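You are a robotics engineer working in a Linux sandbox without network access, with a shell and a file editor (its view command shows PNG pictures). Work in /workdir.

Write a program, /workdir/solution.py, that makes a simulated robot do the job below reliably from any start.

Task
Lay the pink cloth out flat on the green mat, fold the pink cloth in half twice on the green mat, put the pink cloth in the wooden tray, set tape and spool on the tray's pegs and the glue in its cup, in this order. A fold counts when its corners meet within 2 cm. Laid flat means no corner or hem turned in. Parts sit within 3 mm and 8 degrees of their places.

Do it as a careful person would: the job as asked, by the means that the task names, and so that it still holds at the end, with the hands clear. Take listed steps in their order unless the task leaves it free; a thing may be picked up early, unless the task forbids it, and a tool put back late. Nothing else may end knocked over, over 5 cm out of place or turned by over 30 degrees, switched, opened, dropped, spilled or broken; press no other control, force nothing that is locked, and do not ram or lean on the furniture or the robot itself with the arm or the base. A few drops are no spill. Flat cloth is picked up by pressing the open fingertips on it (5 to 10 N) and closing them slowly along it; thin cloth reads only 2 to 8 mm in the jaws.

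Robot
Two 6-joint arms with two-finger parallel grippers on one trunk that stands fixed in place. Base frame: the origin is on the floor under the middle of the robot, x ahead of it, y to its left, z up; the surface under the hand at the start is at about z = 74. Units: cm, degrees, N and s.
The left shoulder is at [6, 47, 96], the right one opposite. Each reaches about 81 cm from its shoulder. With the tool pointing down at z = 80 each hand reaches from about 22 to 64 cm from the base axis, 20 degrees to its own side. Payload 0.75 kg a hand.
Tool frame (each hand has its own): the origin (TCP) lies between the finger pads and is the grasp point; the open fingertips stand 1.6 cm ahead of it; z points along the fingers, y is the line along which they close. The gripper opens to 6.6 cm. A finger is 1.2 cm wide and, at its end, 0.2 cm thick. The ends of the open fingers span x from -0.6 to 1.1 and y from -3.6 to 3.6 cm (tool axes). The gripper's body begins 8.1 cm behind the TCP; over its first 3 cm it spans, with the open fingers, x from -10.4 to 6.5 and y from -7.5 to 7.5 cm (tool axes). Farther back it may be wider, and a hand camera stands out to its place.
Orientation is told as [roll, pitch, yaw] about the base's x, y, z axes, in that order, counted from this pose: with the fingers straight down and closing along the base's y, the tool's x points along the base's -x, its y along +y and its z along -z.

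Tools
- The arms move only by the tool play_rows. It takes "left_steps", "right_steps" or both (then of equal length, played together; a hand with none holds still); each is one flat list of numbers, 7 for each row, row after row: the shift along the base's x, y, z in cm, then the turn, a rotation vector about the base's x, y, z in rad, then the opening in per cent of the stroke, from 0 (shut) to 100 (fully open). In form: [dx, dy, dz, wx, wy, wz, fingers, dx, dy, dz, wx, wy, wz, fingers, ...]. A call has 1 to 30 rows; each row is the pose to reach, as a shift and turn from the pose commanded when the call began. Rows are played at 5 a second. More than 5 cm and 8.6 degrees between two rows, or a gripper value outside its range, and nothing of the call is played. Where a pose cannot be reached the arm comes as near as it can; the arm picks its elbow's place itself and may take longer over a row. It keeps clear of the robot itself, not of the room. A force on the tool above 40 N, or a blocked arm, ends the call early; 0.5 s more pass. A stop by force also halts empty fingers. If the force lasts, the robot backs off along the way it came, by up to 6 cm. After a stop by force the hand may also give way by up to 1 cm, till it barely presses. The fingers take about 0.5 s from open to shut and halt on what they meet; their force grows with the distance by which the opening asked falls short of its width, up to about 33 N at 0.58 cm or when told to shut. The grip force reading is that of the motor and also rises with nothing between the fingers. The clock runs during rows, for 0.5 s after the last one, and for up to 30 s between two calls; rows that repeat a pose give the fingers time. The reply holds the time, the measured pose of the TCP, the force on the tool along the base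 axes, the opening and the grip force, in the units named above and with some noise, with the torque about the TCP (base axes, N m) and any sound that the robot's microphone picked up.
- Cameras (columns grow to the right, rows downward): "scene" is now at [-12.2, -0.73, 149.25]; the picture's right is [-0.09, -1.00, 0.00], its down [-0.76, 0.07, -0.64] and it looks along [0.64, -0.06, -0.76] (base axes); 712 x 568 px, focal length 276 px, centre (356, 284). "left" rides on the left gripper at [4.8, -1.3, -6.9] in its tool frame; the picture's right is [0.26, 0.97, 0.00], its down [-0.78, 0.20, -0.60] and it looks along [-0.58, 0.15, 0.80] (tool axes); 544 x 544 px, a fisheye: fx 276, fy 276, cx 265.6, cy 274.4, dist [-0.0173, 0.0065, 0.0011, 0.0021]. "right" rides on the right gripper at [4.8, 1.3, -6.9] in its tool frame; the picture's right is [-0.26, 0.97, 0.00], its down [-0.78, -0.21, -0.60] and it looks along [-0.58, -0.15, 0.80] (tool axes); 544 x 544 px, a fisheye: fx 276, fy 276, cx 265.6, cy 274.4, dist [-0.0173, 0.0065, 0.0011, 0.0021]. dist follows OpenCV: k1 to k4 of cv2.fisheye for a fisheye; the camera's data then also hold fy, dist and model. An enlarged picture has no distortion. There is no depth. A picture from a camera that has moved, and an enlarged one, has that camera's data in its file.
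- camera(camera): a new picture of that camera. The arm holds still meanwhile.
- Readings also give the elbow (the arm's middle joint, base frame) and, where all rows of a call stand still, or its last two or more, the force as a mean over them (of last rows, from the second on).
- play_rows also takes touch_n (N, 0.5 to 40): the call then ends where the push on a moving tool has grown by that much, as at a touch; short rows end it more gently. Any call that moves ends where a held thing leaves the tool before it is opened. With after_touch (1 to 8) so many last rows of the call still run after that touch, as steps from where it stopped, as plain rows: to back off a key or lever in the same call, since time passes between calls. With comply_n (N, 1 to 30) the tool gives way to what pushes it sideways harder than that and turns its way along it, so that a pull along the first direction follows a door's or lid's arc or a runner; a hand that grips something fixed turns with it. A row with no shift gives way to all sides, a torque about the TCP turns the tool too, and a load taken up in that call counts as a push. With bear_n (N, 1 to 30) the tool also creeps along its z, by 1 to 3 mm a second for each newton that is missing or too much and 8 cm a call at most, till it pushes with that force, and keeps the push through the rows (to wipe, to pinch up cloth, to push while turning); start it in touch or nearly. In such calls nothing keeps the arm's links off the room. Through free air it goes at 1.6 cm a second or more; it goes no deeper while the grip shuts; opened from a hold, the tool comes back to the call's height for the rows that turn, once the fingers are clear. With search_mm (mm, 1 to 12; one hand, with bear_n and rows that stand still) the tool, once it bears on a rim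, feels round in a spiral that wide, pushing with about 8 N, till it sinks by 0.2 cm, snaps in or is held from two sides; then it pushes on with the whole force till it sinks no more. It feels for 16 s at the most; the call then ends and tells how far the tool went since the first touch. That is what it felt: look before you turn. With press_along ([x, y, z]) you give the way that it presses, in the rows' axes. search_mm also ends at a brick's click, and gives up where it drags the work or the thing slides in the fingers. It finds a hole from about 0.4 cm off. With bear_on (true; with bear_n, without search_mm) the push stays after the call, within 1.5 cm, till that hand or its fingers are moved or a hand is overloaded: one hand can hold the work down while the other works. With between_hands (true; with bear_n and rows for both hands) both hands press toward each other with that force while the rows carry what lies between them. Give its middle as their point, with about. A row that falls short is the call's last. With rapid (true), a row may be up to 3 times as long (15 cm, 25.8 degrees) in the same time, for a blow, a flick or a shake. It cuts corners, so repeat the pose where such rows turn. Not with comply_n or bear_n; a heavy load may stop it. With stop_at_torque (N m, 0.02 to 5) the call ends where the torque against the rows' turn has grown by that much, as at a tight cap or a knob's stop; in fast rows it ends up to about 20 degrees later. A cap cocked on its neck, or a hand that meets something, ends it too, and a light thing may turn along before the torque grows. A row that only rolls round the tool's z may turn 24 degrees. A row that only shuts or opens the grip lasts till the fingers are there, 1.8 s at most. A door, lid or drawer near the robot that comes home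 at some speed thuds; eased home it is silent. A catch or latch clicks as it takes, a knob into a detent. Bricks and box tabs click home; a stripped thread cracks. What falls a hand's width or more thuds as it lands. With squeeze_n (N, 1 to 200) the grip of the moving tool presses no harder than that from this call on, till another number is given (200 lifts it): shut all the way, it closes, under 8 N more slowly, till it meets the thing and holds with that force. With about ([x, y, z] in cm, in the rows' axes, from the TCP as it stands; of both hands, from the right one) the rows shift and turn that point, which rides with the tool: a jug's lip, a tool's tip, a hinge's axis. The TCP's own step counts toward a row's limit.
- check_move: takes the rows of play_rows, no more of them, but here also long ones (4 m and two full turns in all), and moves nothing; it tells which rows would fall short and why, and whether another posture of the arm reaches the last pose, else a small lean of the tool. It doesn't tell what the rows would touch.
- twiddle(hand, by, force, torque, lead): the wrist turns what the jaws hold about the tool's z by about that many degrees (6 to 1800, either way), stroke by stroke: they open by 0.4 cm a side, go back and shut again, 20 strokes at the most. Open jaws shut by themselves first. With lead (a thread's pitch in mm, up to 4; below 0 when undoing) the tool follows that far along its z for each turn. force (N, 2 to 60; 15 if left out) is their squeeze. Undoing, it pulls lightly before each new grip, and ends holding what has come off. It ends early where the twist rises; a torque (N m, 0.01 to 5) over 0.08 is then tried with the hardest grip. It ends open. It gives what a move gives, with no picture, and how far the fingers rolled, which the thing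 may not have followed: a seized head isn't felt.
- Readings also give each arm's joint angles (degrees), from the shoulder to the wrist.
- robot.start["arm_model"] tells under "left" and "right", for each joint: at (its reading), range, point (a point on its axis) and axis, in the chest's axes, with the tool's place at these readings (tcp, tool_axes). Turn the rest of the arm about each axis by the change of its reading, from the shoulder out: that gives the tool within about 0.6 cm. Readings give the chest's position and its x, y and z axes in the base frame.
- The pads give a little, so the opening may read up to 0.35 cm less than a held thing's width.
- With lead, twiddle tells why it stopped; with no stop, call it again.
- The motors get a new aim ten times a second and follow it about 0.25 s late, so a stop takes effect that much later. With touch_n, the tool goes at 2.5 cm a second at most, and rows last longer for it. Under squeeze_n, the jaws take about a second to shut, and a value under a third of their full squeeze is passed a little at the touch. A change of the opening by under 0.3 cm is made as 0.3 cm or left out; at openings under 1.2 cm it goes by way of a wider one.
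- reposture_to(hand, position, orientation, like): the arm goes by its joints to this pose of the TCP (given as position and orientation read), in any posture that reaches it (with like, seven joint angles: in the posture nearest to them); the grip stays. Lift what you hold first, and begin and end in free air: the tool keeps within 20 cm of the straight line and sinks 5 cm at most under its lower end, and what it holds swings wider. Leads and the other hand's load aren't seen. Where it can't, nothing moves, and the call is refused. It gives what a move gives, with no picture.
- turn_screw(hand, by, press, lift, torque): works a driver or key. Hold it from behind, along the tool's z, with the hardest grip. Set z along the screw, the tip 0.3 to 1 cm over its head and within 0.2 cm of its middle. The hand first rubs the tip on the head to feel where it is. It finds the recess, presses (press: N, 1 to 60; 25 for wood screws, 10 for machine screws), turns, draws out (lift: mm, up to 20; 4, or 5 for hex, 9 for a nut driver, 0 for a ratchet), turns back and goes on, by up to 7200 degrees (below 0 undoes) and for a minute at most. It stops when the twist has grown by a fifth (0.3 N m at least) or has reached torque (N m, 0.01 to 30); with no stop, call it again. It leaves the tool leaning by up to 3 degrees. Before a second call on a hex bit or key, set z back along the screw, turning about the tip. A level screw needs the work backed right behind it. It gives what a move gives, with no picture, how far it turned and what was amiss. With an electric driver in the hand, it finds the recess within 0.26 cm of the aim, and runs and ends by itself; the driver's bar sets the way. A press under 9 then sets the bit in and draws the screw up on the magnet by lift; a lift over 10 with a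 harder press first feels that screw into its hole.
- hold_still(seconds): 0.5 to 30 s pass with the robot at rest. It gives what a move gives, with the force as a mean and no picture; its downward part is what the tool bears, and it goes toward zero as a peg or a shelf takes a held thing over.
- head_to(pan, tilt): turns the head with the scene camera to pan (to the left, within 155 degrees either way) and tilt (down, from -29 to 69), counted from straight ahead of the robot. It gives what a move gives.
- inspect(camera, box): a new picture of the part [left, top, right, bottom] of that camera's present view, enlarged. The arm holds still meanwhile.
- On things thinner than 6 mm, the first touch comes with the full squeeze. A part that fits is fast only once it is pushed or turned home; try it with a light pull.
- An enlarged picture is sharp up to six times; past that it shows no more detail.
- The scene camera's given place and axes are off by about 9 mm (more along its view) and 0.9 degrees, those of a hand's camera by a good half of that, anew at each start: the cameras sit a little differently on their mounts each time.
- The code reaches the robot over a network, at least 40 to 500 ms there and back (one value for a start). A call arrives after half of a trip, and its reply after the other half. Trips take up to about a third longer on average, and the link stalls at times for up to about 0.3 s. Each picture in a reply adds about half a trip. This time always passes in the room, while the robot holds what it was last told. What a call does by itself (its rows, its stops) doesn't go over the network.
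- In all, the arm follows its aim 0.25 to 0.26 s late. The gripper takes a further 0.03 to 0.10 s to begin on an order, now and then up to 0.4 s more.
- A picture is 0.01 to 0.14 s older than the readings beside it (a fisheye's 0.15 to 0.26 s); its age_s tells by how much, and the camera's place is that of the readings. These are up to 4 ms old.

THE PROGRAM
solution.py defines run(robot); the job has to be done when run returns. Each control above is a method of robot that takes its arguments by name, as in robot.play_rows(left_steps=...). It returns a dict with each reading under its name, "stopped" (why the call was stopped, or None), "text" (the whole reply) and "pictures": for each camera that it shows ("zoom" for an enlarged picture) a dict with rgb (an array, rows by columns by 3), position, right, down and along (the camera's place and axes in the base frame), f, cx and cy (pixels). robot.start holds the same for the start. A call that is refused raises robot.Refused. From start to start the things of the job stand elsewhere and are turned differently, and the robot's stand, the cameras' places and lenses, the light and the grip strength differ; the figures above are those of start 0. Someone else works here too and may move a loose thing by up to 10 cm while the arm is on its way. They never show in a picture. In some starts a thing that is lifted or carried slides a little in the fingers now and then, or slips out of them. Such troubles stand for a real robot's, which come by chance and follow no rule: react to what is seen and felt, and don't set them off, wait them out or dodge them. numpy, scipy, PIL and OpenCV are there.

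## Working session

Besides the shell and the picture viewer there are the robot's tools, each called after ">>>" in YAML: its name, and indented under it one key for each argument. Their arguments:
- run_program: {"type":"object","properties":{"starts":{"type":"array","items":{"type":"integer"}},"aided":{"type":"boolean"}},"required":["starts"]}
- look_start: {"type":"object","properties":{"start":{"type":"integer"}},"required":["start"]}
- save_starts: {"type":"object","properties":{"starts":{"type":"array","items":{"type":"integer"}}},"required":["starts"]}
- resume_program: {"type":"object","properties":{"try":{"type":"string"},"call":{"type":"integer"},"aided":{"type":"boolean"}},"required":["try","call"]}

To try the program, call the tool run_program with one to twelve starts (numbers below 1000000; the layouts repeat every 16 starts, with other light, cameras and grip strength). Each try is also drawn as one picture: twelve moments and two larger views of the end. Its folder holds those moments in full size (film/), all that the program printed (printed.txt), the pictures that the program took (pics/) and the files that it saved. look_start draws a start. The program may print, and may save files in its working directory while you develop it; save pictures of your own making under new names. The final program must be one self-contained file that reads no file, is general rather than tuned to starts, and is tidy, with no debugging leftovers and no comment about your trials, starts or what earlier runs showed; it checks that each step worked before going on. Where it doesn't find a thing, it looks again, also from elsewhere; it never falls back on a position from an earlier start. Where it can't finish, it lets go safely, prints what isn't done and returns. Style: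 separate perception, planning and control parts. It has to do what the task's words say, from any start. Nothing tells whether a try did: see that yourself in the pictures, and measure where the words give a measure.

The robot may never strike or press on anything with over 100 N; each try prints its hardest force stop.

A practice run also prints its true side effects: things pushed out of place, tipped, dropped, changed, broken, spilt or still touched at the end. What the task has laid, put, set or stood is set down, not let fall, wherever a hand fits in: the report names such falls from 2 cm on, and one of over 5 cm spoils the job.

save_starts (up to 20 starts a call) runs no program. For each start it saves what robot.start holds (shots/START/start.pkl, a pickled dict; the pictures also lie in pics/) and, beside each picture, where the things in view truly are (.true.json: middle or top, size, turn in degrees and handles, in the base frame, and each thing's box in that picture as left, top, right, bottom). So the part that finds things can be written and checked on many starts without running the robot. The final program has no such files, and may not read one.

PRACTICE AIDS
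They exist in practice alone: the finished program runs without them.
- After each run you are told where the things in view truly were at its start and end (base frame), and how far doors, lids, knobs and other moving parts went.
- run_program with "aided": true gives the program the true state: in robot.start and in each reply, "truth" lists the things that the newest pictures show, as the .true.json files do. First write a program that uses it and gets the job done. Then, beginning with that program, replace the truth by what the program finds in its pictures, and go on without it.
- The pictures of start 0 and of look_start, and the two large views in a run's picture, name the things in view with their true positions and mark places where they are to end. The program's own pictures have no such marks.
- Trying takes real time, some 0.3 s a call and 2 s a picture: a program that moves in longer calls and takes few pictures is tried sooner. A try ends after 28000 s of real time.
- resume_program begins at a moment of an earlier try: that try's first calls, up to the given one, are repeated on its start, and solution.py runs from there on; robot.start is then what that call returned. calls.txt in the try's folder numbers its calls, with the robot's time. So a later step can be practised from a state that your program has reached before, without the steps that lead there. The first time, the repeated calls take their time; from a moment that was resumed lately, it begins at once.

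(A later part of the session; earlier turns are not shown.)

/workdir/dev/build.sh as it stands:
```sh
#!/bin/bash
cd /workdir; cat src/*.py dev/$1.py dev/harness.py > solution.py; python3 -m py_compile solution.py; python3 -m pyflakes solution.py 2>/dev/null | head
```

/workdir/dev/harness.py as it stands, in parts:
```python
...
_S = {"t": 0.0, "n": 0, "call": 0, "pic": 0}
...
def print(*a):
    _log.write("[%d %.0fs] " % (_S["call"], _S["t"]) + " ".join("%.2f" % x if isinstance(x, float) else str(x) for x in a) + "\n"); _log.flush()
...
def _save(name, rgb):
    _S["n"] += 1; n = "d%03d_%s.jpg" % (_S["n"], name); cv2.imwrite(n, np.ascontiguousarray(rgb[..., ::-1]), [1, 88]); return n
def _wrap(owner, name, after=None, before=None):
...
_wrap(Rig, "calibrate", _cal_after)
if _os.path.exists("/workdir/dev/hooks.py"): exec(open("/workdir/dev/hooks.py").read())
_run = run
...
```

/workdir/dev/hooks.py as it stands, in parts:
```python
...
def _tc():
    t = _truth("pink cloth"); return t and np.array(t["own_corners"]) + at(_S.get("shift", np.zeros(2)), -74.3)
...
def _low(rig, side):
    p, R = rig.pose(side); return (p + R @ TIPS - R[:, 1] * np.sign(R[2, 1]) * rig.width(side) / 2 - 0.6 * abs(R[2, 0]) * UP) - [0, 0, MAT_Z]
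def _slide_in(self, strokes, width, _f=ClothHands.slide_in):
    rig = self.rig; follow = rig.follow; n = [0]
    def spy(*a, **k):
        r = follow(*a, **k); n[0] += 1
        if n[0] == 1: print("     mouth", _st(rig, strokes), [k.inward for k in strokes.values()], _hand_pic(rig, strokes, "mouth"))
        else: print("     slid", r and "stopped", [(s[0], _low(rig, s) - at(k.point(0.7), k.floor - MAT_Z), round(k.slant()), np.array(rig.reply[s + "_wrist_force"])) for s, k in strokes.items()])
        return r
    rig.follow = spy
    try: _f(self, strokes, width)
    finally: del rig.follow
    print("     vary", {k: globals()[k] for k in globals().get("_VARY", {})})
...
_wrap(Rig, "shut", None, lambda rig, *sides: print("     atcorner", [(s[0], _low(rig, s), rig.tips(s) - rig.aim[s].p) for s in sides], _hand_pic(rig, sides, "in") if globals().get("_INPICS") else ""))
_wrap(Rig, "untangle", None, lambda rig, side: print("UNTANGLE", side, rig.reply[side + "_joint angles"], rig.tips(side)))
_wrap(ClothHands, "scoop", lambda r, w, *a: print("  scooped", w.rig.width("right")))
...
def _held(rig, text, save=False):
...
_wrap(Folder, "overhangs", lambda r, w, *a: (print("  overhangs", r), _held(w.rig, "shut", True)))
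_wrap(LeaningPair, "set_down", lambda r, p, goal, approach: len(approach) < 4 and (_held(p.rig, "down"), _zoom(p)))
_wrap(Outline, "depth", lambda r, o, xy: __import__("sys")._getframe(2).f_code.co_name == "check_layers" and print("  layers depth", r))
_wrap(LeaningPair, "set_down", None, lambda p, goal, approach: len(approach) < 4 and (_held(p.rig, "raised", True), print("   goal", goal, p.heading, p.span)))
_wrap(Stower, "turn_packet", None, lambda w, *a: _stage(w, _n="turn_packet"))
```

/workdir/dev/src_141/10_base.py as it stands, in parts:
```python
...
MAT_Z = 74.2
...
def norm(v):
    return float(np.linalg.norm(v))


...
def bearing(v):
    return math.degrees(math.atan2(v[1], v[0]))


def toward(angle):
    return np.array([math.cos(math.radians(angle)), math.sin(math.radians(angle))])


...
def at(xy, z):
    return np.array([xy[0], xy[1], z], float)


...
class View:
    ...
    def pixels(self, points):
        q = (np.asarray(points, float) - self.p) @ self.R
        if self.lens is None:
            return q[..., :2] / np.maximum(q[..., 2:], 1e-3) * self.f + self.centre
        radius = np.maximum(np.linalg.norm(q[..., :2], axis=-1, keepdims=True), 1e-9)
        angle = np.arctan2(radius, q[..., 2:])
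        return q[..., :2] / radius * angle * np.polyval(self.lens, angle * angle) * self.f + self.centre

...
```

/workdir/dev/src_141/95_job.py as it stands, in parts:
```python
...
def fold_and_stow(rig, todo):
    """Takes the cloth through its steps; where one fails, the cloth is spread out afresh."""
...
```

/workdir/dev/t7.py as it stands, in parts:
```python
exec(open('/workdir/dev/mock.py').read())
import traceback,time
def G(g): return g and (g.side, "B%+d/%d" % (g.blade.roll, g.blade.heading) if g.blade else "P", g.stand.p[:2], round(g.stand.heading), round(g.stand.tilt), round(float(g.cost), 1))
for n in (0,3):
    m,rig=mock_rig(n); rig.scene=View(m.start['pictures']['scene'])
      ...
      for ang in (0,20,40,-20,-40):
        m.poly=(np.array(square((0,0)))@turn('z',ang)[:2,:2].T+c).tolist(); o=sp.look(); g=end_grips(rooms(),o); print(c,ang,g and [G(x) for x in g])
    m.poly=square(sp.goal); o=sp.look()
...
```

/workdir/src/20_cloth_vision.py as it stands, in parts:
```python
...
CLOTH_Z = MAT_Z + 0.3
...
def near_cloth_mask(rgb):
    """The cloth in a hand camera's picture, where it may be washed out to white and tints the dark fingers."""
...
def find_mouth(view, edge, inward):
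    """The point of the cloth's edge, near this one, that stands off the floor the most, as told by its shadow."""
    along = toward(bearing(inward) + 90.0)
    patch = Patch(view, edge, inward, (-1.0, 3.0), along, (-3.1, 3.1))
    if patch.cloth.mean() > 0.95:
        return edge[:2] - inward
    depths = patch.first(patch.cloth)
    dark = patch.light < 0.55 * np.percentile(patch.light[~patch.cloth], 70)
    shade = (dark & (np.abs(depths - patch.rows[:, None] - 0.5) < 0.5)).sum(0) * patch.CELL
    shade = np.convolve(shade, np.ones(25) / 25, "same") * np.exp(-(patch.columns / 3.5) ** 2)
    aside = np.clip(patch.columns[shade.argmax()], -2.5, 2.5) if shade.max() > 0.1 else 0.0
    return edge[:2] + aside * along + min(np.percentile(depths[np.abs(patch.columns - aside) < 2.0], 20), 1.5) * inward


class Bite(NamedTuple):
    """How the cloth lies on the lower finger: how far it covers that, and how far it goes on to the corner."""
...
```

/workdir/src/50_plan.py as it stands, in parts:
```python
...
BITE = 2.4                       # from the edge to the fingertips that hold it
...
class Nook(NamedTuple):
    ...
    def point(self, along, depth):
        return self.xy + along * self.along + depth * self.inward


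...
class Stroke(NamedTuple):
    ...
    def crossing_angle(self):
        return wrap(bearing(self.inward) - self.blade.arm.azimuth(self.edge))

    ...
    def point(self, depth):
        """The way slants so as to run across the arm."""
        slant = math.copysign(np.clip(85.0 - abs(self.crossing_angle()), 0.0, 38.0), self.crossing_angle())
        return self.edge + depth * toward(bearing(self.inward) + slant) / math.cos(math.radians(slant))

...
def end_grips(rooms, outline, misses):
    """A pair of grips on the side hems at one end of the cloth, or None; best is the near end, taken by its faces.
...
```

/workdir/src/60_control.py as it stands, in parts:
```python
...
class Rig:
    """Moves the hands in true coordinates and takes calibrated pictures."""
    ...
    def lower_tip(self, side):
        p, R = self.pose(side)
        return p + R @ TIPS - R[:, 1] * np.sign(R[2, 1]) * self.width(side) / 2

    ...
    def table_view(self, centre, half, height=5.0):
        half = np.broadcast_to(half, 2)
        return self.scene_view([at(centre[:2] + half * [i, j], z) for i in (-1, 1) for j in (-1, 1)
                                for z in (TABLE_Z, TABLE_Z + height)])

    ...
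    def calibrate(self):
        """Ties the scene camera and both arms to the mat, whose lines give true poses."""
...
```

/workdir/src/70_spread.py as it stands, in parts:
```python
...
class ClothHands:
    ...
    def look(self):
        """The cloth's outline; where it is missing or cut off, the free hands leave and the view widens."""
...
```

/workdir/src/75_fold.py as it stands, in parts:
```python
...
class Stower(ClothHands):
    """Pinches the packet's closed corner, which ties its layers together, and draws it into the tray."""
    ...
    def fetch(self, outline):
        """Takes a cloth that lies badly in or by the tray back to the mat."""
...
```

View /tmp/m.png

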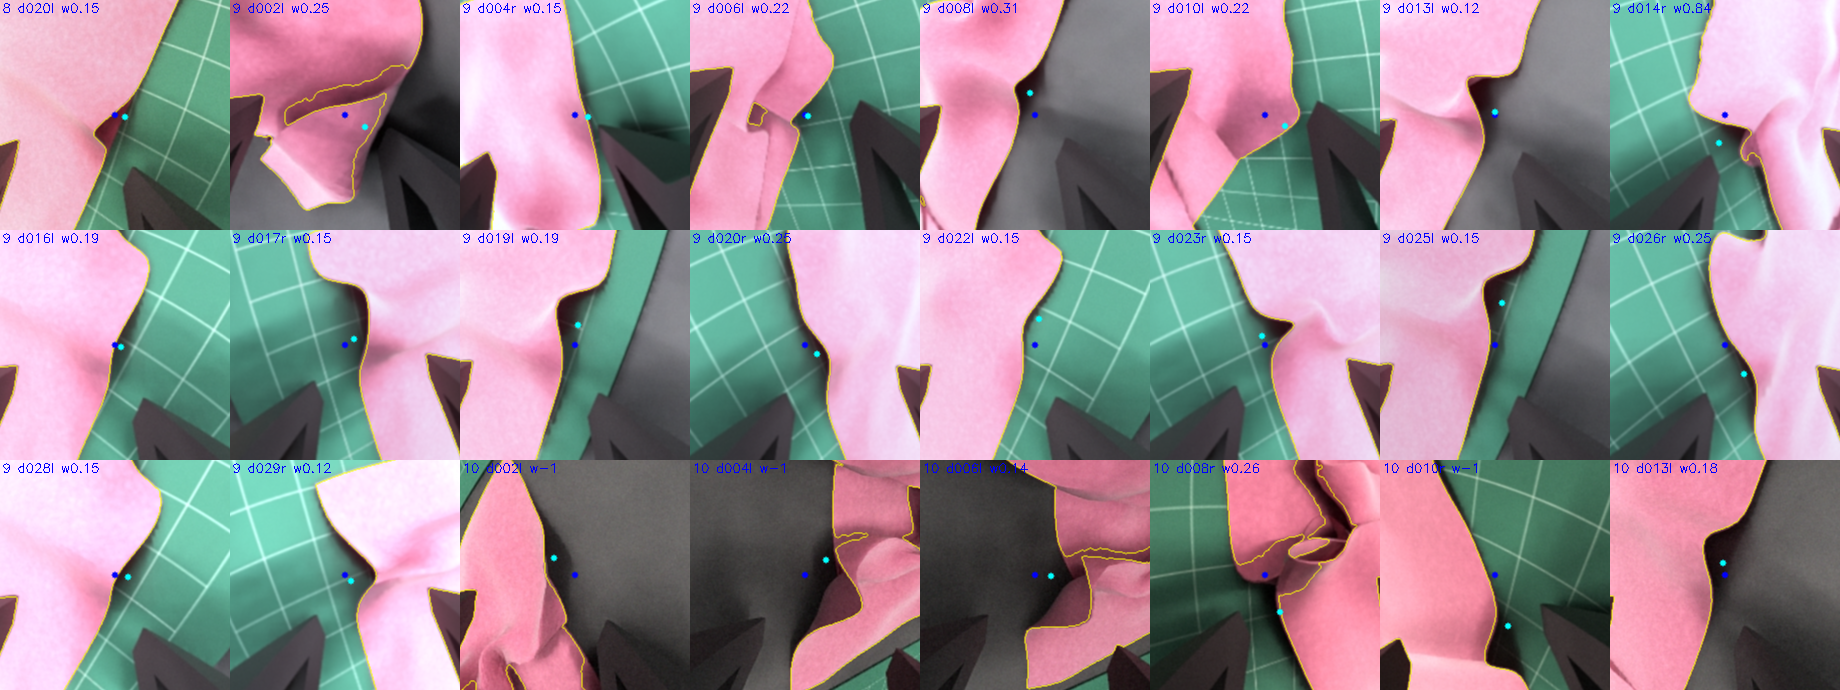

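```bash
cd /workdir; python3 - <<'EOF'
def sub(path, old, new):
    s=open(path).read(); assert s.count(old)==1, (path, old, s.count(old)); open(path,'w').write(s.replace(old,new))
sub('src/20_cloth_vision.py','''< 2.0], 20), 1.5) * inward''','''< 2.0], 20), 2.2) * inward''')
s=open('dev/hooks.py').read()
a=s.index('def _slide_in'); b=s.index('_wrap(Rig, "untangle"')
s=s[:a]+'''def _crop(view, centre, marks, name, text="", size=260):
    im = view.rgb.copy(); cs, _ = cv2.findContours(near_cloth_mask(view.rgb), cv2.RETR_LIST, cv2.CHAIN_APPROX_NONE); cv2.drawContours(im, cs, -1, (255, 255, 0), 1)
    for p, col in marks: cv2.circle(im, view.pixels(p).round().astype(int).tolist(), 3, col, -1)
    u = view.pixels(centre); im = cv2.getRectSubPix(im, (size, size), (float(u[0]), float(u[1]))); cv2.putText(im, text, (2, size - 6), 0, .5, (0, 0, 255), 2)
    return _save(name, im)
_wrap(globals(), "find_mouth", lambda r, view, edge, inward: print("     mouth", _crop(view, edge, [(edge, (0, 0, 255)), (at(r, edge[2]), (0, 255, 255))], "mouth"), "aside %.1f depth %.1f" % ((r - edge[:2]) @ toward(bearing(inward) + 90.0), (r - edge[:2]) @ inward)))
_wrap(globals(), "find_bite", lambda r, view, tip, R, nook: _S.update(bitepic=_crop(view, tip - at(nook.along, 0), [(tip, (0, 0, 255)), (tip - r.cover * R[:, 2], (0, 255, 255)), (tip + at(-r.tail * nook.along + .5 * nook.inward, .2), (0, 255, 0))], "bite", "c%.1f t%.1f" % r, 340)))
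def _bite_after(r, w, grip):
    c = _tc(); tip = w.rig.lower_tip(grip.side) - [0, 0, 74.3]; x = ""
    if c is not None: d = c[np.linalg.norm(c - tip, axis=1).argmin()] - tip; x = "true tail %.1f out %.1f z %.1f" % (-d[:2] @ grip.nook.along, -d[:2] @ grip.nook.inward, d[2] + tip[2])
    print("     bite", grip.side, _S.get("bitepic"), "cover %.1f tail %.1f" % r, x, "tipz %.2f" % (tip[2] + .1), "want", grip.tail)
_wrap(ClothHands, "see_bite", _bite_after)
_wrap(ClothHands, "slide_in", lambda r, w, strokes: print("     slid", [(s[0], round(k.crossing_angle()), _low(w.rig, s) - at(k.point(BITE - 0.3), k.floor - MAT_Z)) for s, k in strokes.items()]), None)
_wrap(ClothHands, "slip_under", lambda r, w, g: globals().get("_VARY") and print("     vary", {k: globals()[k] for k in globals().get("_VARY", {})}))
def _corner_after(r, view, e, ahead, outward):
    c = _tc(); t = None if c is None else c[np.linalg.norm(c - at(r, 0), axis=1).argmin()]
    print("   corner", _crop(view, at(e, CLOTH_Z), [(at(e, CLOTH_Z), (0, 0, 255)), (at(r, CLOTH_Z), (0, 255, 255))], "corner", "", 340), "moved", r - e, "err", t is not None and r - t[:2])
_wrap(globals(), "find_corner", _corner_after)
def _lying(rig, text):
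    if not globals().get("_LYING"): return
    v = rig.table_view(np.array([58.0, -3.0]), (12.0, 23.0), 4.0); c = _tc()
    print("  LYING", text, _save(text, v.rgb), c is not None and c[np.argsort(-c[:, 1])].round(1).tolist())
_wrap(LeaningPair, "smooth", lambda r, p, g: _lying(p.rig, "after"), lambda p, g: _lying(p.rig, "before"))
'''+s[b:]
a=s.index('_wrap(LeaningPair, "set_down", lambda r'); b=s.index('_wrap(Outline, "depth"')
s=s[:a]+'''_wrap(LeaningPair, "set_down", lambda r, p, goal, *steps: not steps and (print("   goal", goal, p.heading, p.span), _held(p.rig, "down")))
'''+s[b:]
a=s.index('_wrap(LeaningPair, "set_down", None'); s=s[:a]
open('dev/hooks.py','w').write(s)
t=open('dev/t7.py').read()
t=t.replace("import traceback,time\n","import traceback,time\nfind_bite=lambda *a: Bite(2.2,4.0); find_mouth=lambda v,e,i: e[:2]; find_corner=lambda v,e,*a: e\n").replace("end_grips(rooms(),o)","end_grips(rooms(),o,0)")
open('dev/t7.py','w').write(t)
EOF
python3 dev/t7.py 2>&1 | cut -c1-220
```

```text
Frame(origin=array([ 50.1 , -10.95]), yaw=0.0)
[35.31 35.39 35.34 35.22] 0.23188409229836643
(47, -2) 0 [('left', 'B-45/0', array([34.98, 13.4 ]), -89, 0, 0.3), ('right', 'B+45/-1', array([ 35.27, -17.24]), 89, 0, 0.3)]
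(47, -2) 20 [('left', 'B-36/4', array([30.64,  8.37]), -70, 0, 1.0), ('right', 'B+45/20', array([ 40.79, -20.56]), 110, 0, 0.5)]
(47, -2) 40 [('left', 'P', array([29.99,  3.74]), -51, 0, 0.1), ('right', 'P', array([ 49.33, -19.84]), 130, 0, 0.6)]
(47, -2) -20 [('left', 'B-45/-20', array([41.11, 16.37]), -110, 0, 0.4), ('right', 'B+36/-3', array([ 30.3 , -12.15]), 72, 0, 1.1)]
(47, -2) -40 [('left', 'P', array([49.46, 15.71]), -129, 0, 0.6), ('right', 'P', array([29.92, -7.51]), 50, 0, 0.1)]
(45, -10) 0 [('left', 'B-45/0', array([33.1,  5.4]), -90, 0, 0.2), ('right', 'B+45/0', array([ 33.02, -25.31]), 89, 0, 0.3)]
(45, -10) 20 [('left', 'B-45/-9', array([28.56,  0.34]), -69, 0, 1.0), ('right', 'B+36/20', array([ 39.04, -28.4 ]), 111, 0, 1.0)]
(45, -10) 40 [('left', 'P', array([28.13, -4.32]), -50, 0, 0.1), ('right', 'P', array([ 47.36, -27.81]), 130, 0, 0.7)]
(45, -10) -20 [('left', 'B-45/-20', array([38.98,  8.55]), -110, 0, 0.4), ('right', 'B+45/8', array([ 28.62, -20.35]), 68, 0, 1.1)]
(45, -10) -40 [('left', 'P', array([47.51,  7.87]), -129, 0, 0.5), ('right', 'P', array([ 28.03, -15.63]), 50, 0, 0.0)]
(42, 5) 0 [('left', 'B-36/0', array([30.16, 20.36]), -89, 0, 0.7), ('right', 'B+36/0', array([ 29.99, -10.36]), 89, 0, 0.7)]
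(42, 5) 20 [('left', 'P', array([27.64, 15.91]), -71, 0, 0.1), ('right', 'P', array([ 38.24, -12.46]), 110, 0, 0.4)]
(42, 5) 40 [('left', 'P', array([47.49, 22.02]), 41, 0, 0.7), ('right', 'P', array([24.3 ,  2.59]), 200, 0, 1.6)]
(42, 5) -20 [('left', 'B-45/9', array([58.61, 14.84]), -96, 26, 2.5), ('right', 'B+45/-19', array([ 48.32, -13.58]), 71, 0, 0.2)]
(42, 5) -40 None
(50, 8) 0 [('left', 'B-45/0', array([37.95, 23.26]), -91, 0, 0.3), ('right', 'B+45/1', array([37.94, -7.4 ]), 92, 0, 0.3)]
(50, 8) 20 [('left', 'B-36/4', array([33.56, 18.45]), -70, 0, 1.1), ('right', 'B+45/18', array([ 43.85, -10.44]), 109, 0, 0.4)]
(50, 8) 40 [('left', 'P', array([32.78, 13.49]), -51, 0, 0.0), ('right', 'P', array([52.5 , -9.07]), 109, 18, 1.5)]
(50, 8) -20 [('left', 'B-45/-20', array([43.9 , 26.52]), -111, 0, 0.5), ('right', 'B+36/-5', array([33.41, -2.38]), 70, 0, 1.0)]
(50, 8) -40 [('left', 'P', array([52.5 , 25.76]), -129, 0, 0.7), ('right', 'P', array([33.03,  2.5 ]), 51, 0, 0.1)]
lay_from_end ok 131 0.9s {('left', np.float64(30.0), np.float64(5.0), np.float64(75.0)): (0.0, array([ -47.,   44.,  109., -108.,   30.,   52.])), ('left', np.float64(30.0), np.float64(5.0), np.float64(80.0)): (0.0, arra
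[('left', 'B-45/14', array([59.4 ,  6.98]), -75, 32, 2.0), ('right', 'B+45/0', array([ 59.31, -22.92]), 90, 4, 0.5)]
lay_from_end ok 62 0.6s {}
find_diagonal TROUBLE the cloth has slipped out
find_end ok 141 1.6s {}
fold_once ok 102 1.1s {('left', np.float64(30.0), np.float64(5.0), np.float64(80.0)): (0.0, array([ -48.,   42.,  108., -104.,   30.,   50.])), ('left', np.float64(30.0), np.float64(5.0), np.float64(75.0)): (0.0, array([
0.6878565305421169
turn_strip ok 19 0.1s {}
0.8900280718748697
fold_again TROUBLE a layer is not in the hand
fold_again TROUBLE the cloth is out of place
1.0402241156363132
take_packet ok 12 0.0s {('left', np.float64(30.0), np.float64(5.0), np.float64(75.0)): (0.0, array([ -48.,   50.,  103., -105.,   30.,   49.])), ('right', np.float64(30.0), np.float64(-10.0), np.float64(80.0)): (0.0, arr
draw_in ok 14 0.1s {}
fetch ok 0 0.0s {}
is_stowed ok 0 0.1s {}
Frame(origin=array([50.63, -9.16]), yaw=0.8593693706337291)
[35.39 35.26 35.38 35.36] 0.2586919196447985
(47, -2) 0 [('left', 'B-45/-1', array([35.12, 13.31]), -91, 0, 0.3), ('right', 'B+45/0', array([ 34.8 , -17.37]), 91, 0, 0.3)]
(47, -2) 20 [('left', 'B-36/4', array([30.61,  8.34]), -70, 0, 1.0), ('right', 'B+45/18', array([ 40.95, -20.36]), 109, 0, 0.4)]
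(47, -2) 40 [('left', 'P', array([29.78,  3.56]), -51, 0, 0.1), ('right', 'P', array([ 49.24, -19.96]), 131, 0, 0.6)]
(47, -2) -20 [('left', 'B-45/-19', array([41.  , 16.47]), -109, 0, 0.4), ('right', 'B+36/-5', array([ 30.61, -12.31]), 69, 0, 1.0)]
(47, -2) -40 [('left', 'P', array([49.49, 15.84]), -131, 0, 0.6), ('right', 'P', array([29.95, -7.53]), 51, 0, 0.0)]
(45, -10) 0 [('left', 'B-36/1', array([32.9 ,  5.43]), -88, 0, 0.6), ('right', 'B+45/0', array([ 32.87, -25.33]), 89, 0, 0.3)]
(45, -10) 20 [('left', 'B-45/19', array([51.39,  8.07]), -70, 6, 0.4), ('right', 'B+45/-11', array([ 61.55, -19.81]), 94, 38, 3.0)]
(45, -10) 40 [('left', 'P', array([28.03, -4.37]), -50, 0, 0.1), ('right', 'P', array([ 47.57, -27.61]), 129, 0, 0.7)]
(45, -10) -20 [('left', 'P', array([41.12,  7.45]), -110, 0, 0.4), ('right', 'P', array([ 30.84, -20.84]), 70, 0, 0.1)]
(45, -10) -40 [('left', 'P', array([47.46,  7.78]), -131, 0, 0.5), ('right', 'P', array([ 28.15, -15.59]), 49, 0, 0.0)]
(42, 5) 0 [('left', 'B-45/0', array([30.04, 20.36]), -90, 0, 0.3), ('right', 'B+36/0', array([ 29.76, -10.29]), 89, 0, 0.7)]
(42, 5) 20 [('left', 'P', array([27.86, 15.91]), -70, 0, 0.1), ('right', 'P', array([ 38.28, -12.43]), 110, 0, 0.4)]
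(42, 5) 40 None
(42, 5) -20 [('left', 'B-45/10', array([58.7 , 14.78]), -95, 26, 2.5), ('right', 'B+45/-19', array([ 48.26, -13.6 ]), 70, 0, 0.2)]
(42, 5) -40 None
(50, 8) 0 [('left', 'B-45/0', array([38.  , 23.32]), -89, 0, 0.3), ('right', 'B+45/1', array([37.73, -7.42]), 91, 0, 0.3)]
(50, 8) 20 [('left', 'B-36/5', array([33.54, 18.32]), -69, 0, 1.1), ('right', 'B+45/18', array([ 44.29, -10.25]), 108, 0, 0.4)]
(50, 8) 40 [('left', 'P', array([32.89, 13.48]), -49, 0, 0.0), ('right', 'P', array([52.19, -9.28]), 111, 14, 1.4)]
(50, 8) -20 [('left', 'B-45/-18', array([44.25, 26.43]), -109, 0, 0.5), ('right', 'B+36/-6', array([33.37, -2.2 ]), 69, 0, 1.0)]
(50, 8) -40 [('left', 'P', array([52.41, 25.76]), -130, 0, 0.7), ('right', 'P', array([32.98,  2.48]), 51, 0, 0.1)]
lay_from_end ok 108 0.8s {('left', np.float64(30.0), np.float64(10.0), np.float64(80.0)): (0.0, array([ -44.,   40.,  113., -102.,   31.,   50.])), ('left', np.float64(30.0), np.float64(10.0), np.float64(75.0)): (0.0, ar
[('left', 'B-45/15', array([59.98,  8.74]), -75, 30, 1.9), ('right', 'B+36/0', array([ 59.82, -20.92]), 90, 12, 1.2)]
lay_from_end ok 61 0.6s {}
find_diagonal TROUBLE the cloth has slipped out
find_end ok 142 1.6s {}
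fold_once ok 102 1.3s {('left', np.float64(30.0), np.float64(10.0), np.float64(80.0)): (0.0, array([ -45.,   38.,  114., -101.,   30.,   38.])), ('left', np.float64(30.0), np.float64(10.0), np.float64(75.0)): (0.0, array
0.6963303849931108
turn_strip ok 19 0.1s {}
0.9015388392791301
fold_again TROUBLE a layer is not in the hand
fold_again TROUBLE the cloth is out of place
0.8867972309574021
take_packet ok 12 0.0s {('left', np.float64(30.0), np.float64(5.0), np.float64(75.0)): (0.0, array([ -49.,   51.,  103., -106.,   29.,   50.])), ('right', np.float64(30.0), np.float64(-10.0), np.float64(80.0)): (0.0, arr
draw_in ok 14 0.1s {}
fetch ok 0 0.0s {}
is_stowed ok 0 0.0s {}
```

```bash
cd /workdir; cat > dev/f1.py <<'EOF'
_LIMIT = 560
_ZOOM = True
_LYING = True
def run(robot):
    rig = Rig(robot)
    rig.calibrate()
    try:
        while True:
            fold_and_stow(rig, [1, 2, 3, 4])
            print("CLOTH DONE")
            if _S["t"] > _LIMIT - 100: break
            S = Stower(rig); S.fetch(S.look())
    except (SystemError, Spoilt, Trouble) as t:
        print("gave up cloth", repr(t))
EOF
cat >> dev/hooks.py <<'EOF'
def _count_takes(r, w, *a, **k):
    _S["takes"] = _S.get("takes", []) + [r]
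    if len(_S["takes"]) == 3 and not any(_S["takes"]): raise SystemError("no take works")
_wrap(ClothHands, "take", _count_takes)
EOF
dev/build.sh f1
```

```text
(no output)
```

>>> run_program:
  starts: [0,1,2,4,5,6,7,8,9,10,11,13]
  aided: true

```text
start 0: the program ran to its end; ended at 173 s after 88 calls; force stops 0; side effects: kit cloth is still touched; picture: runs/142_start0/film.png
truly, at the start (base frame, cm): pink cloth middle [48.3, 33.6, 76.1], its own corners [[37.5, 38.9, 75.9], [41.9, 29.7, 75.0], [42.6, 21.3, 76.7], [56.2, 37.4, 74.1]], 23% lying open; green mat top [49.0, -10.0, 74.2], turned -90.0 degrees; wooden tray top [56.0, -47.0, 74.5], turned -90.0 degrees; narrow green tape roll middle [29.1, -37.7, 74.8], turned 178.0 degrees; copper wire spool middle [29.8, -47.5, 76.0], turned -67.0 degrees; small white glue bottle middle [42.5, -64.5, 78.7], turned -23.0 degrees; wooden tray middle [51.5, -47.0, 75.7], turned -90.0 degrees
truly, at the end (base frame, cm): pink cloth middle [49.0, 33.9, 75.6], its own corners [[37.4, 37.2, 76.3], [40.8, 30.9, 74.1], [42.7, 23.9, 74.3], [55.8, 36.6, 74.1]], 23% lying open; green mat top [49.0, -10.0, 74.2], turned -90.0 degrees; wooden tray top [56.0, -47.0, 74.5], turned -90.0 degrees; narrow green tape roll middle [29.1, -37.7, 74.8], turned 178.0 degrees; copper wire spool middle [29.8, -47.5, 76.0], turned -67.0 degrees; small white glue bottle middle [42.5, -64.5, 78.7], turned -23.0 degrees; wooden tray middle [51.5, -47.0, 75.7], turned -90.0 degrees

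start 1: the program ran to its end; ended at 627 s after 303 calls; force stops 0; side effects: none; picture: runs/142_start1/film.png
truly, at the start (base frame, cm): pink cloth middle [45.9, 35.7, 76.7], its own corners [[35.0, 41.4, 74.1], [40.2, 32.4, 77.1], [40.0, 25.0, 74.1], [53.9, 41.6, 74.1]], 23% lying open; green mat top [44.0, -5.0, 74.2], turned -90.0 degrees; wooden tray top [51.0, -42.0, 74.5], turned -90.0 degrees; narrow green tape roll middle [24.0, -33.5, 74.8], turned -177.0 degrees; copper wire spool middle [24.8, -43.6, 76.0], turned -179.0 degrees; small white glue bottle middle [25.1, -55.1, 78.7], turned 149.0 degrees; wooden tray middle [46.5, -42.0, 75.7], turned -90.0 degrees
truly, at the end (base frame, cm): pink cloth middle [56.5, -4.4, 75.0], its own corners [[43.1, 10.1, 75.6], [59.8, 5.1, 75.9], [58.4, -7.7, 76.4], [42.4, -9.9, 74.9]], 52% lying open; green mat top [44.0, -5.0, 74.2], turned -90.0 degrees; wooden tray top [51.0, -42.0, 74.5], turned -90.0 degrees; narrow green tape roll middle [24.0, -33.5, 74.8], turned -177.0 degrees; copper wire spool middle [24.8, -43.6, 76.0], turned -179.0 degrees; small white glue bottle middle [25.1, -55.1, 78.7], turned 149.0 degrees; wooden tray middle [46.5, -42.0, 75.7], turned -90.0 degrees

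start 2: the program ran to its end; ended at 612 s after 276 calls; force stops 0; side effects: none; picture: runs/142_start2/film.png
truly, at the start (base frame, cm): pink cloth middle [48.4, 31.3, 76.6], its own corners [[42.0, 41.1, 74.6], [41.3, 31.9, 75.2], [39.2, 21.7, 75.8], [56.8, 34.5, 74.1]], 26% lying open; green mat top [49.0, -10.0, 74.2], turned -90.0 degrees; wooden tray top [56.0, -47.0, 74.5], turned -90.0 degrees; narrow green tape roll middle [30.1, -37.9, 74.8], turned 178.0 degrees; copper wire spool middle [27.9, -45.9, 76.0], turned -173.0 degrees; small white glue bottle middle [29.2, -61.4, 78.7], turned -124.0 degrees; wooden tray middle [51.5, -47.0, 75.7], turned -90.0 degrees
truly, at the end (base frame, cm): pink cloth middle [65.1, 1.8, 75.1], its own corners [[61.8, -20.9, 74.3], [68.9, -6.4, 76.0], [67.5, 19.0, 74.1], [62.0, -0.8, 77.5]], 32% lying open; green mat top [49.0, -10.0, 74.2], turned -90.0 degrees; wooden tray top [56.0, -47.0, 74.5], turned -90.0 degrees; narrow green tape roll middle [30.1, -37.9, 74.8], turned 178.0 degrees; copper wire spool middle [27.9, -45.9, 76.0], turned -173.0 degrees; small white glue bottle middle [29.2, -61.4, 78.7], turned -124.0 degrees; wooden tray middle [51.5, -47.0, 75.7], turned -90.0 degrees

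start 4: the program ran to its end; ended at 715 s after 349 calls; force stops 0; side effects: none; picture: runs/142_start4/film.png
truly, at the start (base frame, cm): pink cloth middle [44.1, 36.0, 76.5], its own corners [[38.2, 45.6, 74.2], [38.7, 35.5, 74.1], [34.3, 26.9, 74.1], [50.5, 38.9, 74.0]], 27% lying open; green mat top [44.0, -5.0, 74.2], turned -90.0 degrees; wooden tray top [51.0, -42.0, 74.5], turned -90.0 degrees; narrow green tape roll middle [25.0, -32.5, 74.8], turned -180.0 degrees; copper wire spool middle [23.3, -39.9, 76.0], turned 179.0 degrees; small white glue bottle middle [24.5, -50.5, 78.7], turned 43.0 degrees; wooden tray middle [46.5, -42.0, 75.7], turned -90.0 degrees
truly, at the end (base frame, cm): pink cloth middle [53.7, 0.0, 74.9], its own corners [[38.1, -7.9, 74.3], [61.3, -18.3, 74.3], [47.2, 7.7, 76.3], [48.3, 8.3, 74.8]], 47% lying open; green mat top [44.0, -5.0, 74.2], turned -90.0 degrees; wooden tray top [51.0, -42.0, 74.5], turned -90.0 degrees; narrow green tape roll middle [25.0, -32.5, 74.8], turned -180.0 degrees; copper wire spool middle [23.3, -39.9, 76.0], turned 179.0 degrees; small white glue bottle middle [24.5, -50.5, 78.7], turned 43.0 degrees; wooden tray middle [46.5, -42.0, 75.7], turned -90.0 degrees

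start 5: the program ran to its end; ended at 570 s after 267 calls; force stops 0; side effects: none; picture: runs/142_start5/film.png
truly, at the start (base frame, cm): pink cloth middle [38.0, 35.4, 76.5], its own corners [[31.1, 45.6, 74.8], [32.3, 35.2, 76.5], [29.1, 24.3, 75.2], [49.7, 37.7, 74.1]], 27% lying open; green mat top [44.0, -5.0, 74.2], turned -90.0 degrees; wooden tray top [51.0, -42.0, 74.5], turned -90.0 degrees; narrow green tape roll middle [24.4, -36.3, 74.8], turned 173.0 degrees; copper wire spool middle [24.1, -59.1, 76.0], turned -120.0 degrees; small white glue bottle middle [24.8, -43.7, 78.7], turned 142.0 degrees; wooden tray middle [46.5, -42.0, 75.7], turned -90.0 degrees
truly, at the end (base frame, cm): pink cloth middle [43.8, -3.1, 74.6], its own corners [[62.6, -0.1, 74.3], [61.1, 0.5, 75.5], [31.3, 8.4, 74.7], [30.0, 7.7, 75.1]], 46% lying open; green mat top [44.0, -5.0, 74.2], turned -90.0 degrees; wooden tray top [51.0, -42.0, 74.5], turned -90.0 degrees; narrow green tape roll middle [24.4, -36.3, 74.8], turned 173.0 degrees; copper wire spool middle [24.1, -59.1, 76.0], turned -120.0 degrees; small white glue bottle middle [24.8, -43.7, 78.7], turned 142.0 degrees; wooden tray middle [46.5, -42.0, 75.7], turned -90.0 degrees

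start 6: the program ran to its end; ended at 882 s after 394 calls; force stops 1, the hardest at 43 N; side effects: none; picture: runs/142_start6/film.png
truly, at the start (base frame, cm): pink cloth middle [49.2, 29.6, 76.6], its own corners [[41.3, 37.7, 74.5], [43.7, 28.7, 74.2], [40.0, 22.9, 76.0], [56.9, 32.6, 74.1]], 23% lying open; green mat top [49.0, -10.0, 74.2], turned -90.0 degrees; wooden tray top [56.0, -47.0, 74.5], turned -90.0 degrees; narrow green tape roll middle [30.2, -39.7, 74.8], turned -180.0 degrees; copper wire spool middle [30.4, -46.4, 76.0], turned 176.0 degrees; small white glue bottle middle [28.7, -62.5, 78.7], turned 161.0 degrees; wooden tray middle [51.5, -47.0, 75.7], turned -90.0 degrees
truly, at the end (base frame, cm): pink cloth middle [59.6, -1.4, 75.2], its own corners [[38.4, -3.9, 74.6], [62.2, -17.4, 74.3], [74.2, 9.3, 74.1], [55.3, -6.6, 74.6]], 38% lying open; green mat top [49.0, -10.0, 74.2], turned -90.0 degrees; wooden tray top [56.0, -47.0, 74.5], turned -90.0 degrees; narrow green tape roll middle [30.2, -39.7, 74.8], turned -180.0 degrees; copper wire spool middle [30.4, -46.4, 76.0], turned 176.0 degrees; small white glue bottle middle [28.7, -62.5, 78.7], turned 161.0 degrees; wooden tray middle [51.5, -47.0, 75.7], turned -90.0 degrees

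start 7: the program ran to its end; ended at 582 s after 251 calls; force stops 1, the hardest at 40 N; side effects: none; picture: runs/142_start7/film.png
truly, at the start (base frame, cm): pink cloth middle [47.5, 32.1, 76.5], its own corners [[36.7, 33.5, 74.3], [43.6, 27.7, 74.1], [43.6, 23.8, 74.6], [50.9, 37.3, 74.1]], 20% lying open; green mat top [49.0, -10.0, 74.2], turned -90.0 degrees; wooden tray top [56.0, -47.0, 74.5], turned -90.0 degrees; narrow green tape roll middle [29.9, -39.7, 74.8], turned -175.0 degrees; copper wire spool middle [30.6, -46.9, 76.0], turned 172.0 degrees; small white glue bottle middle [30.0, -54.9, 78.7], turned -167.0 degrees; wooden tray middle [51.5, -47.0, 75.7], turned -90.0 degrees
truly, at the end (base frame, cm): pink cloth middle [59.2, 0.9, 74.9], its own corners [[59.0, -20.4, 74.3], [57.1, 9.2, 74.4], [47.1, 19.8, 74.6], [54.9, 5.8, 74.7]], 31% lying open; green mat top [49.0, -10.0, 74.2], turned -90.0 degrees; wooden tray top [56.0, -47.0, 74.5], turned -90.0 degrees; narrow green tape roll middle [29.9, -39.7, 74.8], turned -175.0 degrees; copper wire spool middle [30.6, -46.9, 76.0], turned 172.0 degrees; small white glue bottle middle [30.0, -54.9, 78.7], turned -167.0 degrees; wooden tray middle [51.5, -47.0, 75.7], turned -90.0 degrees

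start 8: the program ran to its end; ended at 740 s after 331 calls; force stops 1, the hardest at 42 N; side effects: none; picture: runs/142_start8/film.png
truly, at the start (base frame, cm): pink cloth middle [53.9, 31.2, 76.5], its own corners [[45.2, 40.0, 74.8], [48.9, 30.3, 75.6], [44.3, 20.4, 75.1], [58.6, 35.4, 75.2]], 24% lying open; green mat top [49.0, -10.0, 74.2], turned -90.0 degrees; wooden tray top [56.0, -47.0, 74.5], turned -90.0 degrees; narrow green tape roll middle [29.6, -40.5, 74.8], turned 172.0 degrees; copper wire spool middle [29.0, -49.8, 76.0], turned -179.0 degrees; small white glue bottle middle [30.4, -55.7, 78.7], turned -61.0 degrees; wooden tray middle [51.5, -47.0, 75.7], turned -90.0 degrees
truly, at the end (base frame, cm): pink cloth middle [55.8, 1.1, 74.5], its own corners [[41.3, -17.3, 74.6], [43.2, 17.3, 74.9], [65.2, 20.1, 74.8], [57.8, -13.0, 74.3]], 70% lying open; green mat top [49.0, -10.0, 74.2], turned -90.0 degrees; wooden tray top [56.0, -47.0, 74.5], turned -90.0 degrees; narrow green tape roll middle [29.6, -40.5, 74.8], turned 172.0 degrees; copper wire spool middle [29.0, -49.8, 76.0], turned -179.0 degrees; small white glue bottle middle [30.4, -55.7, 78.7], turned -61.0 degrees; wooden tray middle [51.5, -47.0, 75.7], turned -90.0 degrees

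start 9: the program ran to its end; ended at 850 s after 386 calls; force stops 0; side effects: none; picture: runs/142_start9/film.png
truly, at the start (base frame, cm): pink cloth middle [45.2, 39.9, 76.3], its own corners [[34.0, 44.1, 74.2], [43.3, 36.9, 74.1], [43.8, 32.3, 77.2], [51.1, 48.9, 74.1]], 26% lying open; green mat top [44.0, -5.0, 74.2], turned -90.0 degrees; wooden tray top [51.0, -42.0, 74.5], turned -90.0 degrees; narrow green tape roll middle [24.6, -33.8, 74.8], turned -164.0 degrees; copper wire spool middle [24.6, -42.4, 76.0], turned 148.0 degrees; small white glue bottle middle [23.8, -52.7, 78.7], turned -32.0 degrees; wooden tray middle [46.5, -42.0, 75.7], turned -90.0 degrees
truly, at the end (base frame, cm): pink cloth middle [54.7, -0.7, 74.7], its own corners [[61.2, -13.2, 74.3], [60.4, 12.0, 75.4], [38.4, 1.0, 74.3], [43.6, -16.9, 74.3]], 58% lying open; green mat top [44.0, -5.0, 74.2], turned -90.0 degrees; wooden tray top [51.0, -42.0, 74.5], turned -90.0 degrees; narrow green tape roll middle [24.6, -33.8, 74.8], turned -164.0 degrees; copper wire spool middle [24.6, -42.4, 76.0], turned 148.0 degrees; small white glue bottle middle [23.8, -52.7, 78.7], turned -32.0 degrees; wooden tray middle [46.5, -42.0, 75.7], turned -90.0 degrees

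start 10: the program ran to its end; ended at 692 s after 320 calls; force stops 0; side effects: none; picture: runs/142_start10/film.png
truly, at the start (base frame, cm): pink cloth middle [56.3, 28.9, 76.4], its own corners [[45.7, 35.5, 74.3], [50.3, 27.9, 75.8], [50.6, 16.2, 74.1], [67.4, 33.9, 74.1]], 28% lying open; green mat top [49.0, -10.0, 74.2], turned -90.0 degrees; wooden tray top [56.0, -47.0, 74.5], turned -90.0 degrees; narrow green tape roll middle [28.9, -38.6, 74.8], turned -180.0 degrees; copper wire spool middle [29.8, -46.6, 76.0], turned 174.0 degrees; small white glue bottle middle [29.4, -64.0, 78.7], turned 61.0 degrees; wooden tray middle [51.5, -47.0, 75.7], turned -90.0 degrees
truly, at the end (base frame, cm): pink cloth middle [56.4, 3.6, 75.0], its own corners [[41.9, 3.6, 74.4], [58.1, 6.8, 74.5], [60.6, -6.5, 78.8], [43.0, -3.7, 74.3]], 36% lying open; green mat top [49.0, -10.0, 74.2], turned -90.0 degrees; wooden tray top [56.0, -47.0, 74.5], turned -90.0 degrees; narrow green tape roll middle [28.9, -38.6, 74.8], turned -180.0 degrees; copper wire spool middle [29.8, -46.6, 76.0], turned 174.0 degrees; small white glue bottle middle [29.4, -64.0, 78.7], turned 61.0 degrees; wooden tray middle [51.5, -47.0, 75.7], turned -90.0 degrees

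start 11: the program ran to its end; ended at 190 s after 98 calls; force stops 0; side effects: kit cloth is still touched; picture: runs/142_start11/film.png
truly, at the start (base frame, cm): pink cloth middle [43.0, 37.2, 76.3], its own corners [[36.2, 46.3, 74.1], [37.0, 36.9, 74.1], [33.9, 26.6, 74.8], [50.1, 39.8, 74.1]], 25% lying open; green mat top [44.0, -5.0, 74.2], turned -90.0 degrees; wooden tray top [51.0, -42.0, 74.5], turned -90.0 degrees; narrow green tape roll middle [24.5, -34.2, 74.8], turned -173.0 degrees; copper wire spool middle [24.7, -44.7, 76.0], turned 174.0 degrees; small white glue bottle middle [33.7, -58.9, 78.7], turned -114.0 degrees; wooden tray middle [46.5, -42.0, 75.7], turned -90.0 degrees
truly, at the end (base frame, cm): pink cloth middle [46.9, 39.6, 75.5], its own corners [[42.6, 51.6, 75.9], [42.2, 46.6, 74.3], [37.3, 23.4, 74.1], [51.9, 39.9, 74.8]], 29% lying open; green mat top [44.0, -5.0, 74.2], turned -90.0 degrees; wooden tray top [51.0, -42.0, 74.5], turned -90.0 degrees; narrow green tape roll middle [24.5, -34.2, 74.8], turned -173.0 degrees; copper wire spool middle [24.7, -44.7, 76.0], turned 174.0 degrees; small white glue bottle middle [33.7, -58.9, 78.7], turned -114.0 degrees; wooden tray middle [46.5, -42.0, 75.7], turned -90.0 degrees

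start 13: the program ran to its end; ended at 827 s after 379 calls; force stops 0; side effects: none; picture: runs/142_start13/film.png
truly, at the start (base frame, cm): pink cloth middle [45.5, 39.6, 76.3], its own corners [[35.1, 45.5, 74.1], [41.1, 36.2, 74.1], [40.8, 34.7, 74.1], [56.1, 44.1, 74.1]], 24% lying open; green mat top [44.0, -5.0, 74.2], turned -90.0 degrees; wooden tray top [51.0, -42.0, 74.5], turned -90.0 degrees; narrow green tape roll middle [23.8, -33.1, 74.8], turned -180.0 degrees; copper wire spool middle [25.6, -44.1, 76.0], turned -165.0 degrees; small white glue bottle middle [26.5, -59.4, 78.7], turned 53.0 degrees; wooden tray middle [46.5, -42.0, 75.7], turned -90.0 degrees
truly, at the end (base frame, cm): pink cloth middle [55.3, 1.7, 74.6], its own corners [[41.8, 20.5, 74.8], [63.4, 15.9, 76.1], [58.5, -15.3, 75.2], [39.5, -14.6, 74.5]], 69% lying open; green mat top [44.0, -5.0, 74.2], turned -90.0 degrees; wooden tray top [51.0, -42.0, 74.5], turned -90.0 degrees; narrow green tape roll middle [23.8, -33.1, 74.8], turned -180.0 degrees; copper wire spool middle [25.6, -44.1, 76.0], turned -165.0 degrees; small white glue bottle middle [26.5, -59.4, 78.7], turned 53.0 degrees; wooden tray middle [46.5, -42.0, 75.7], turned -90.0 degrees
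```

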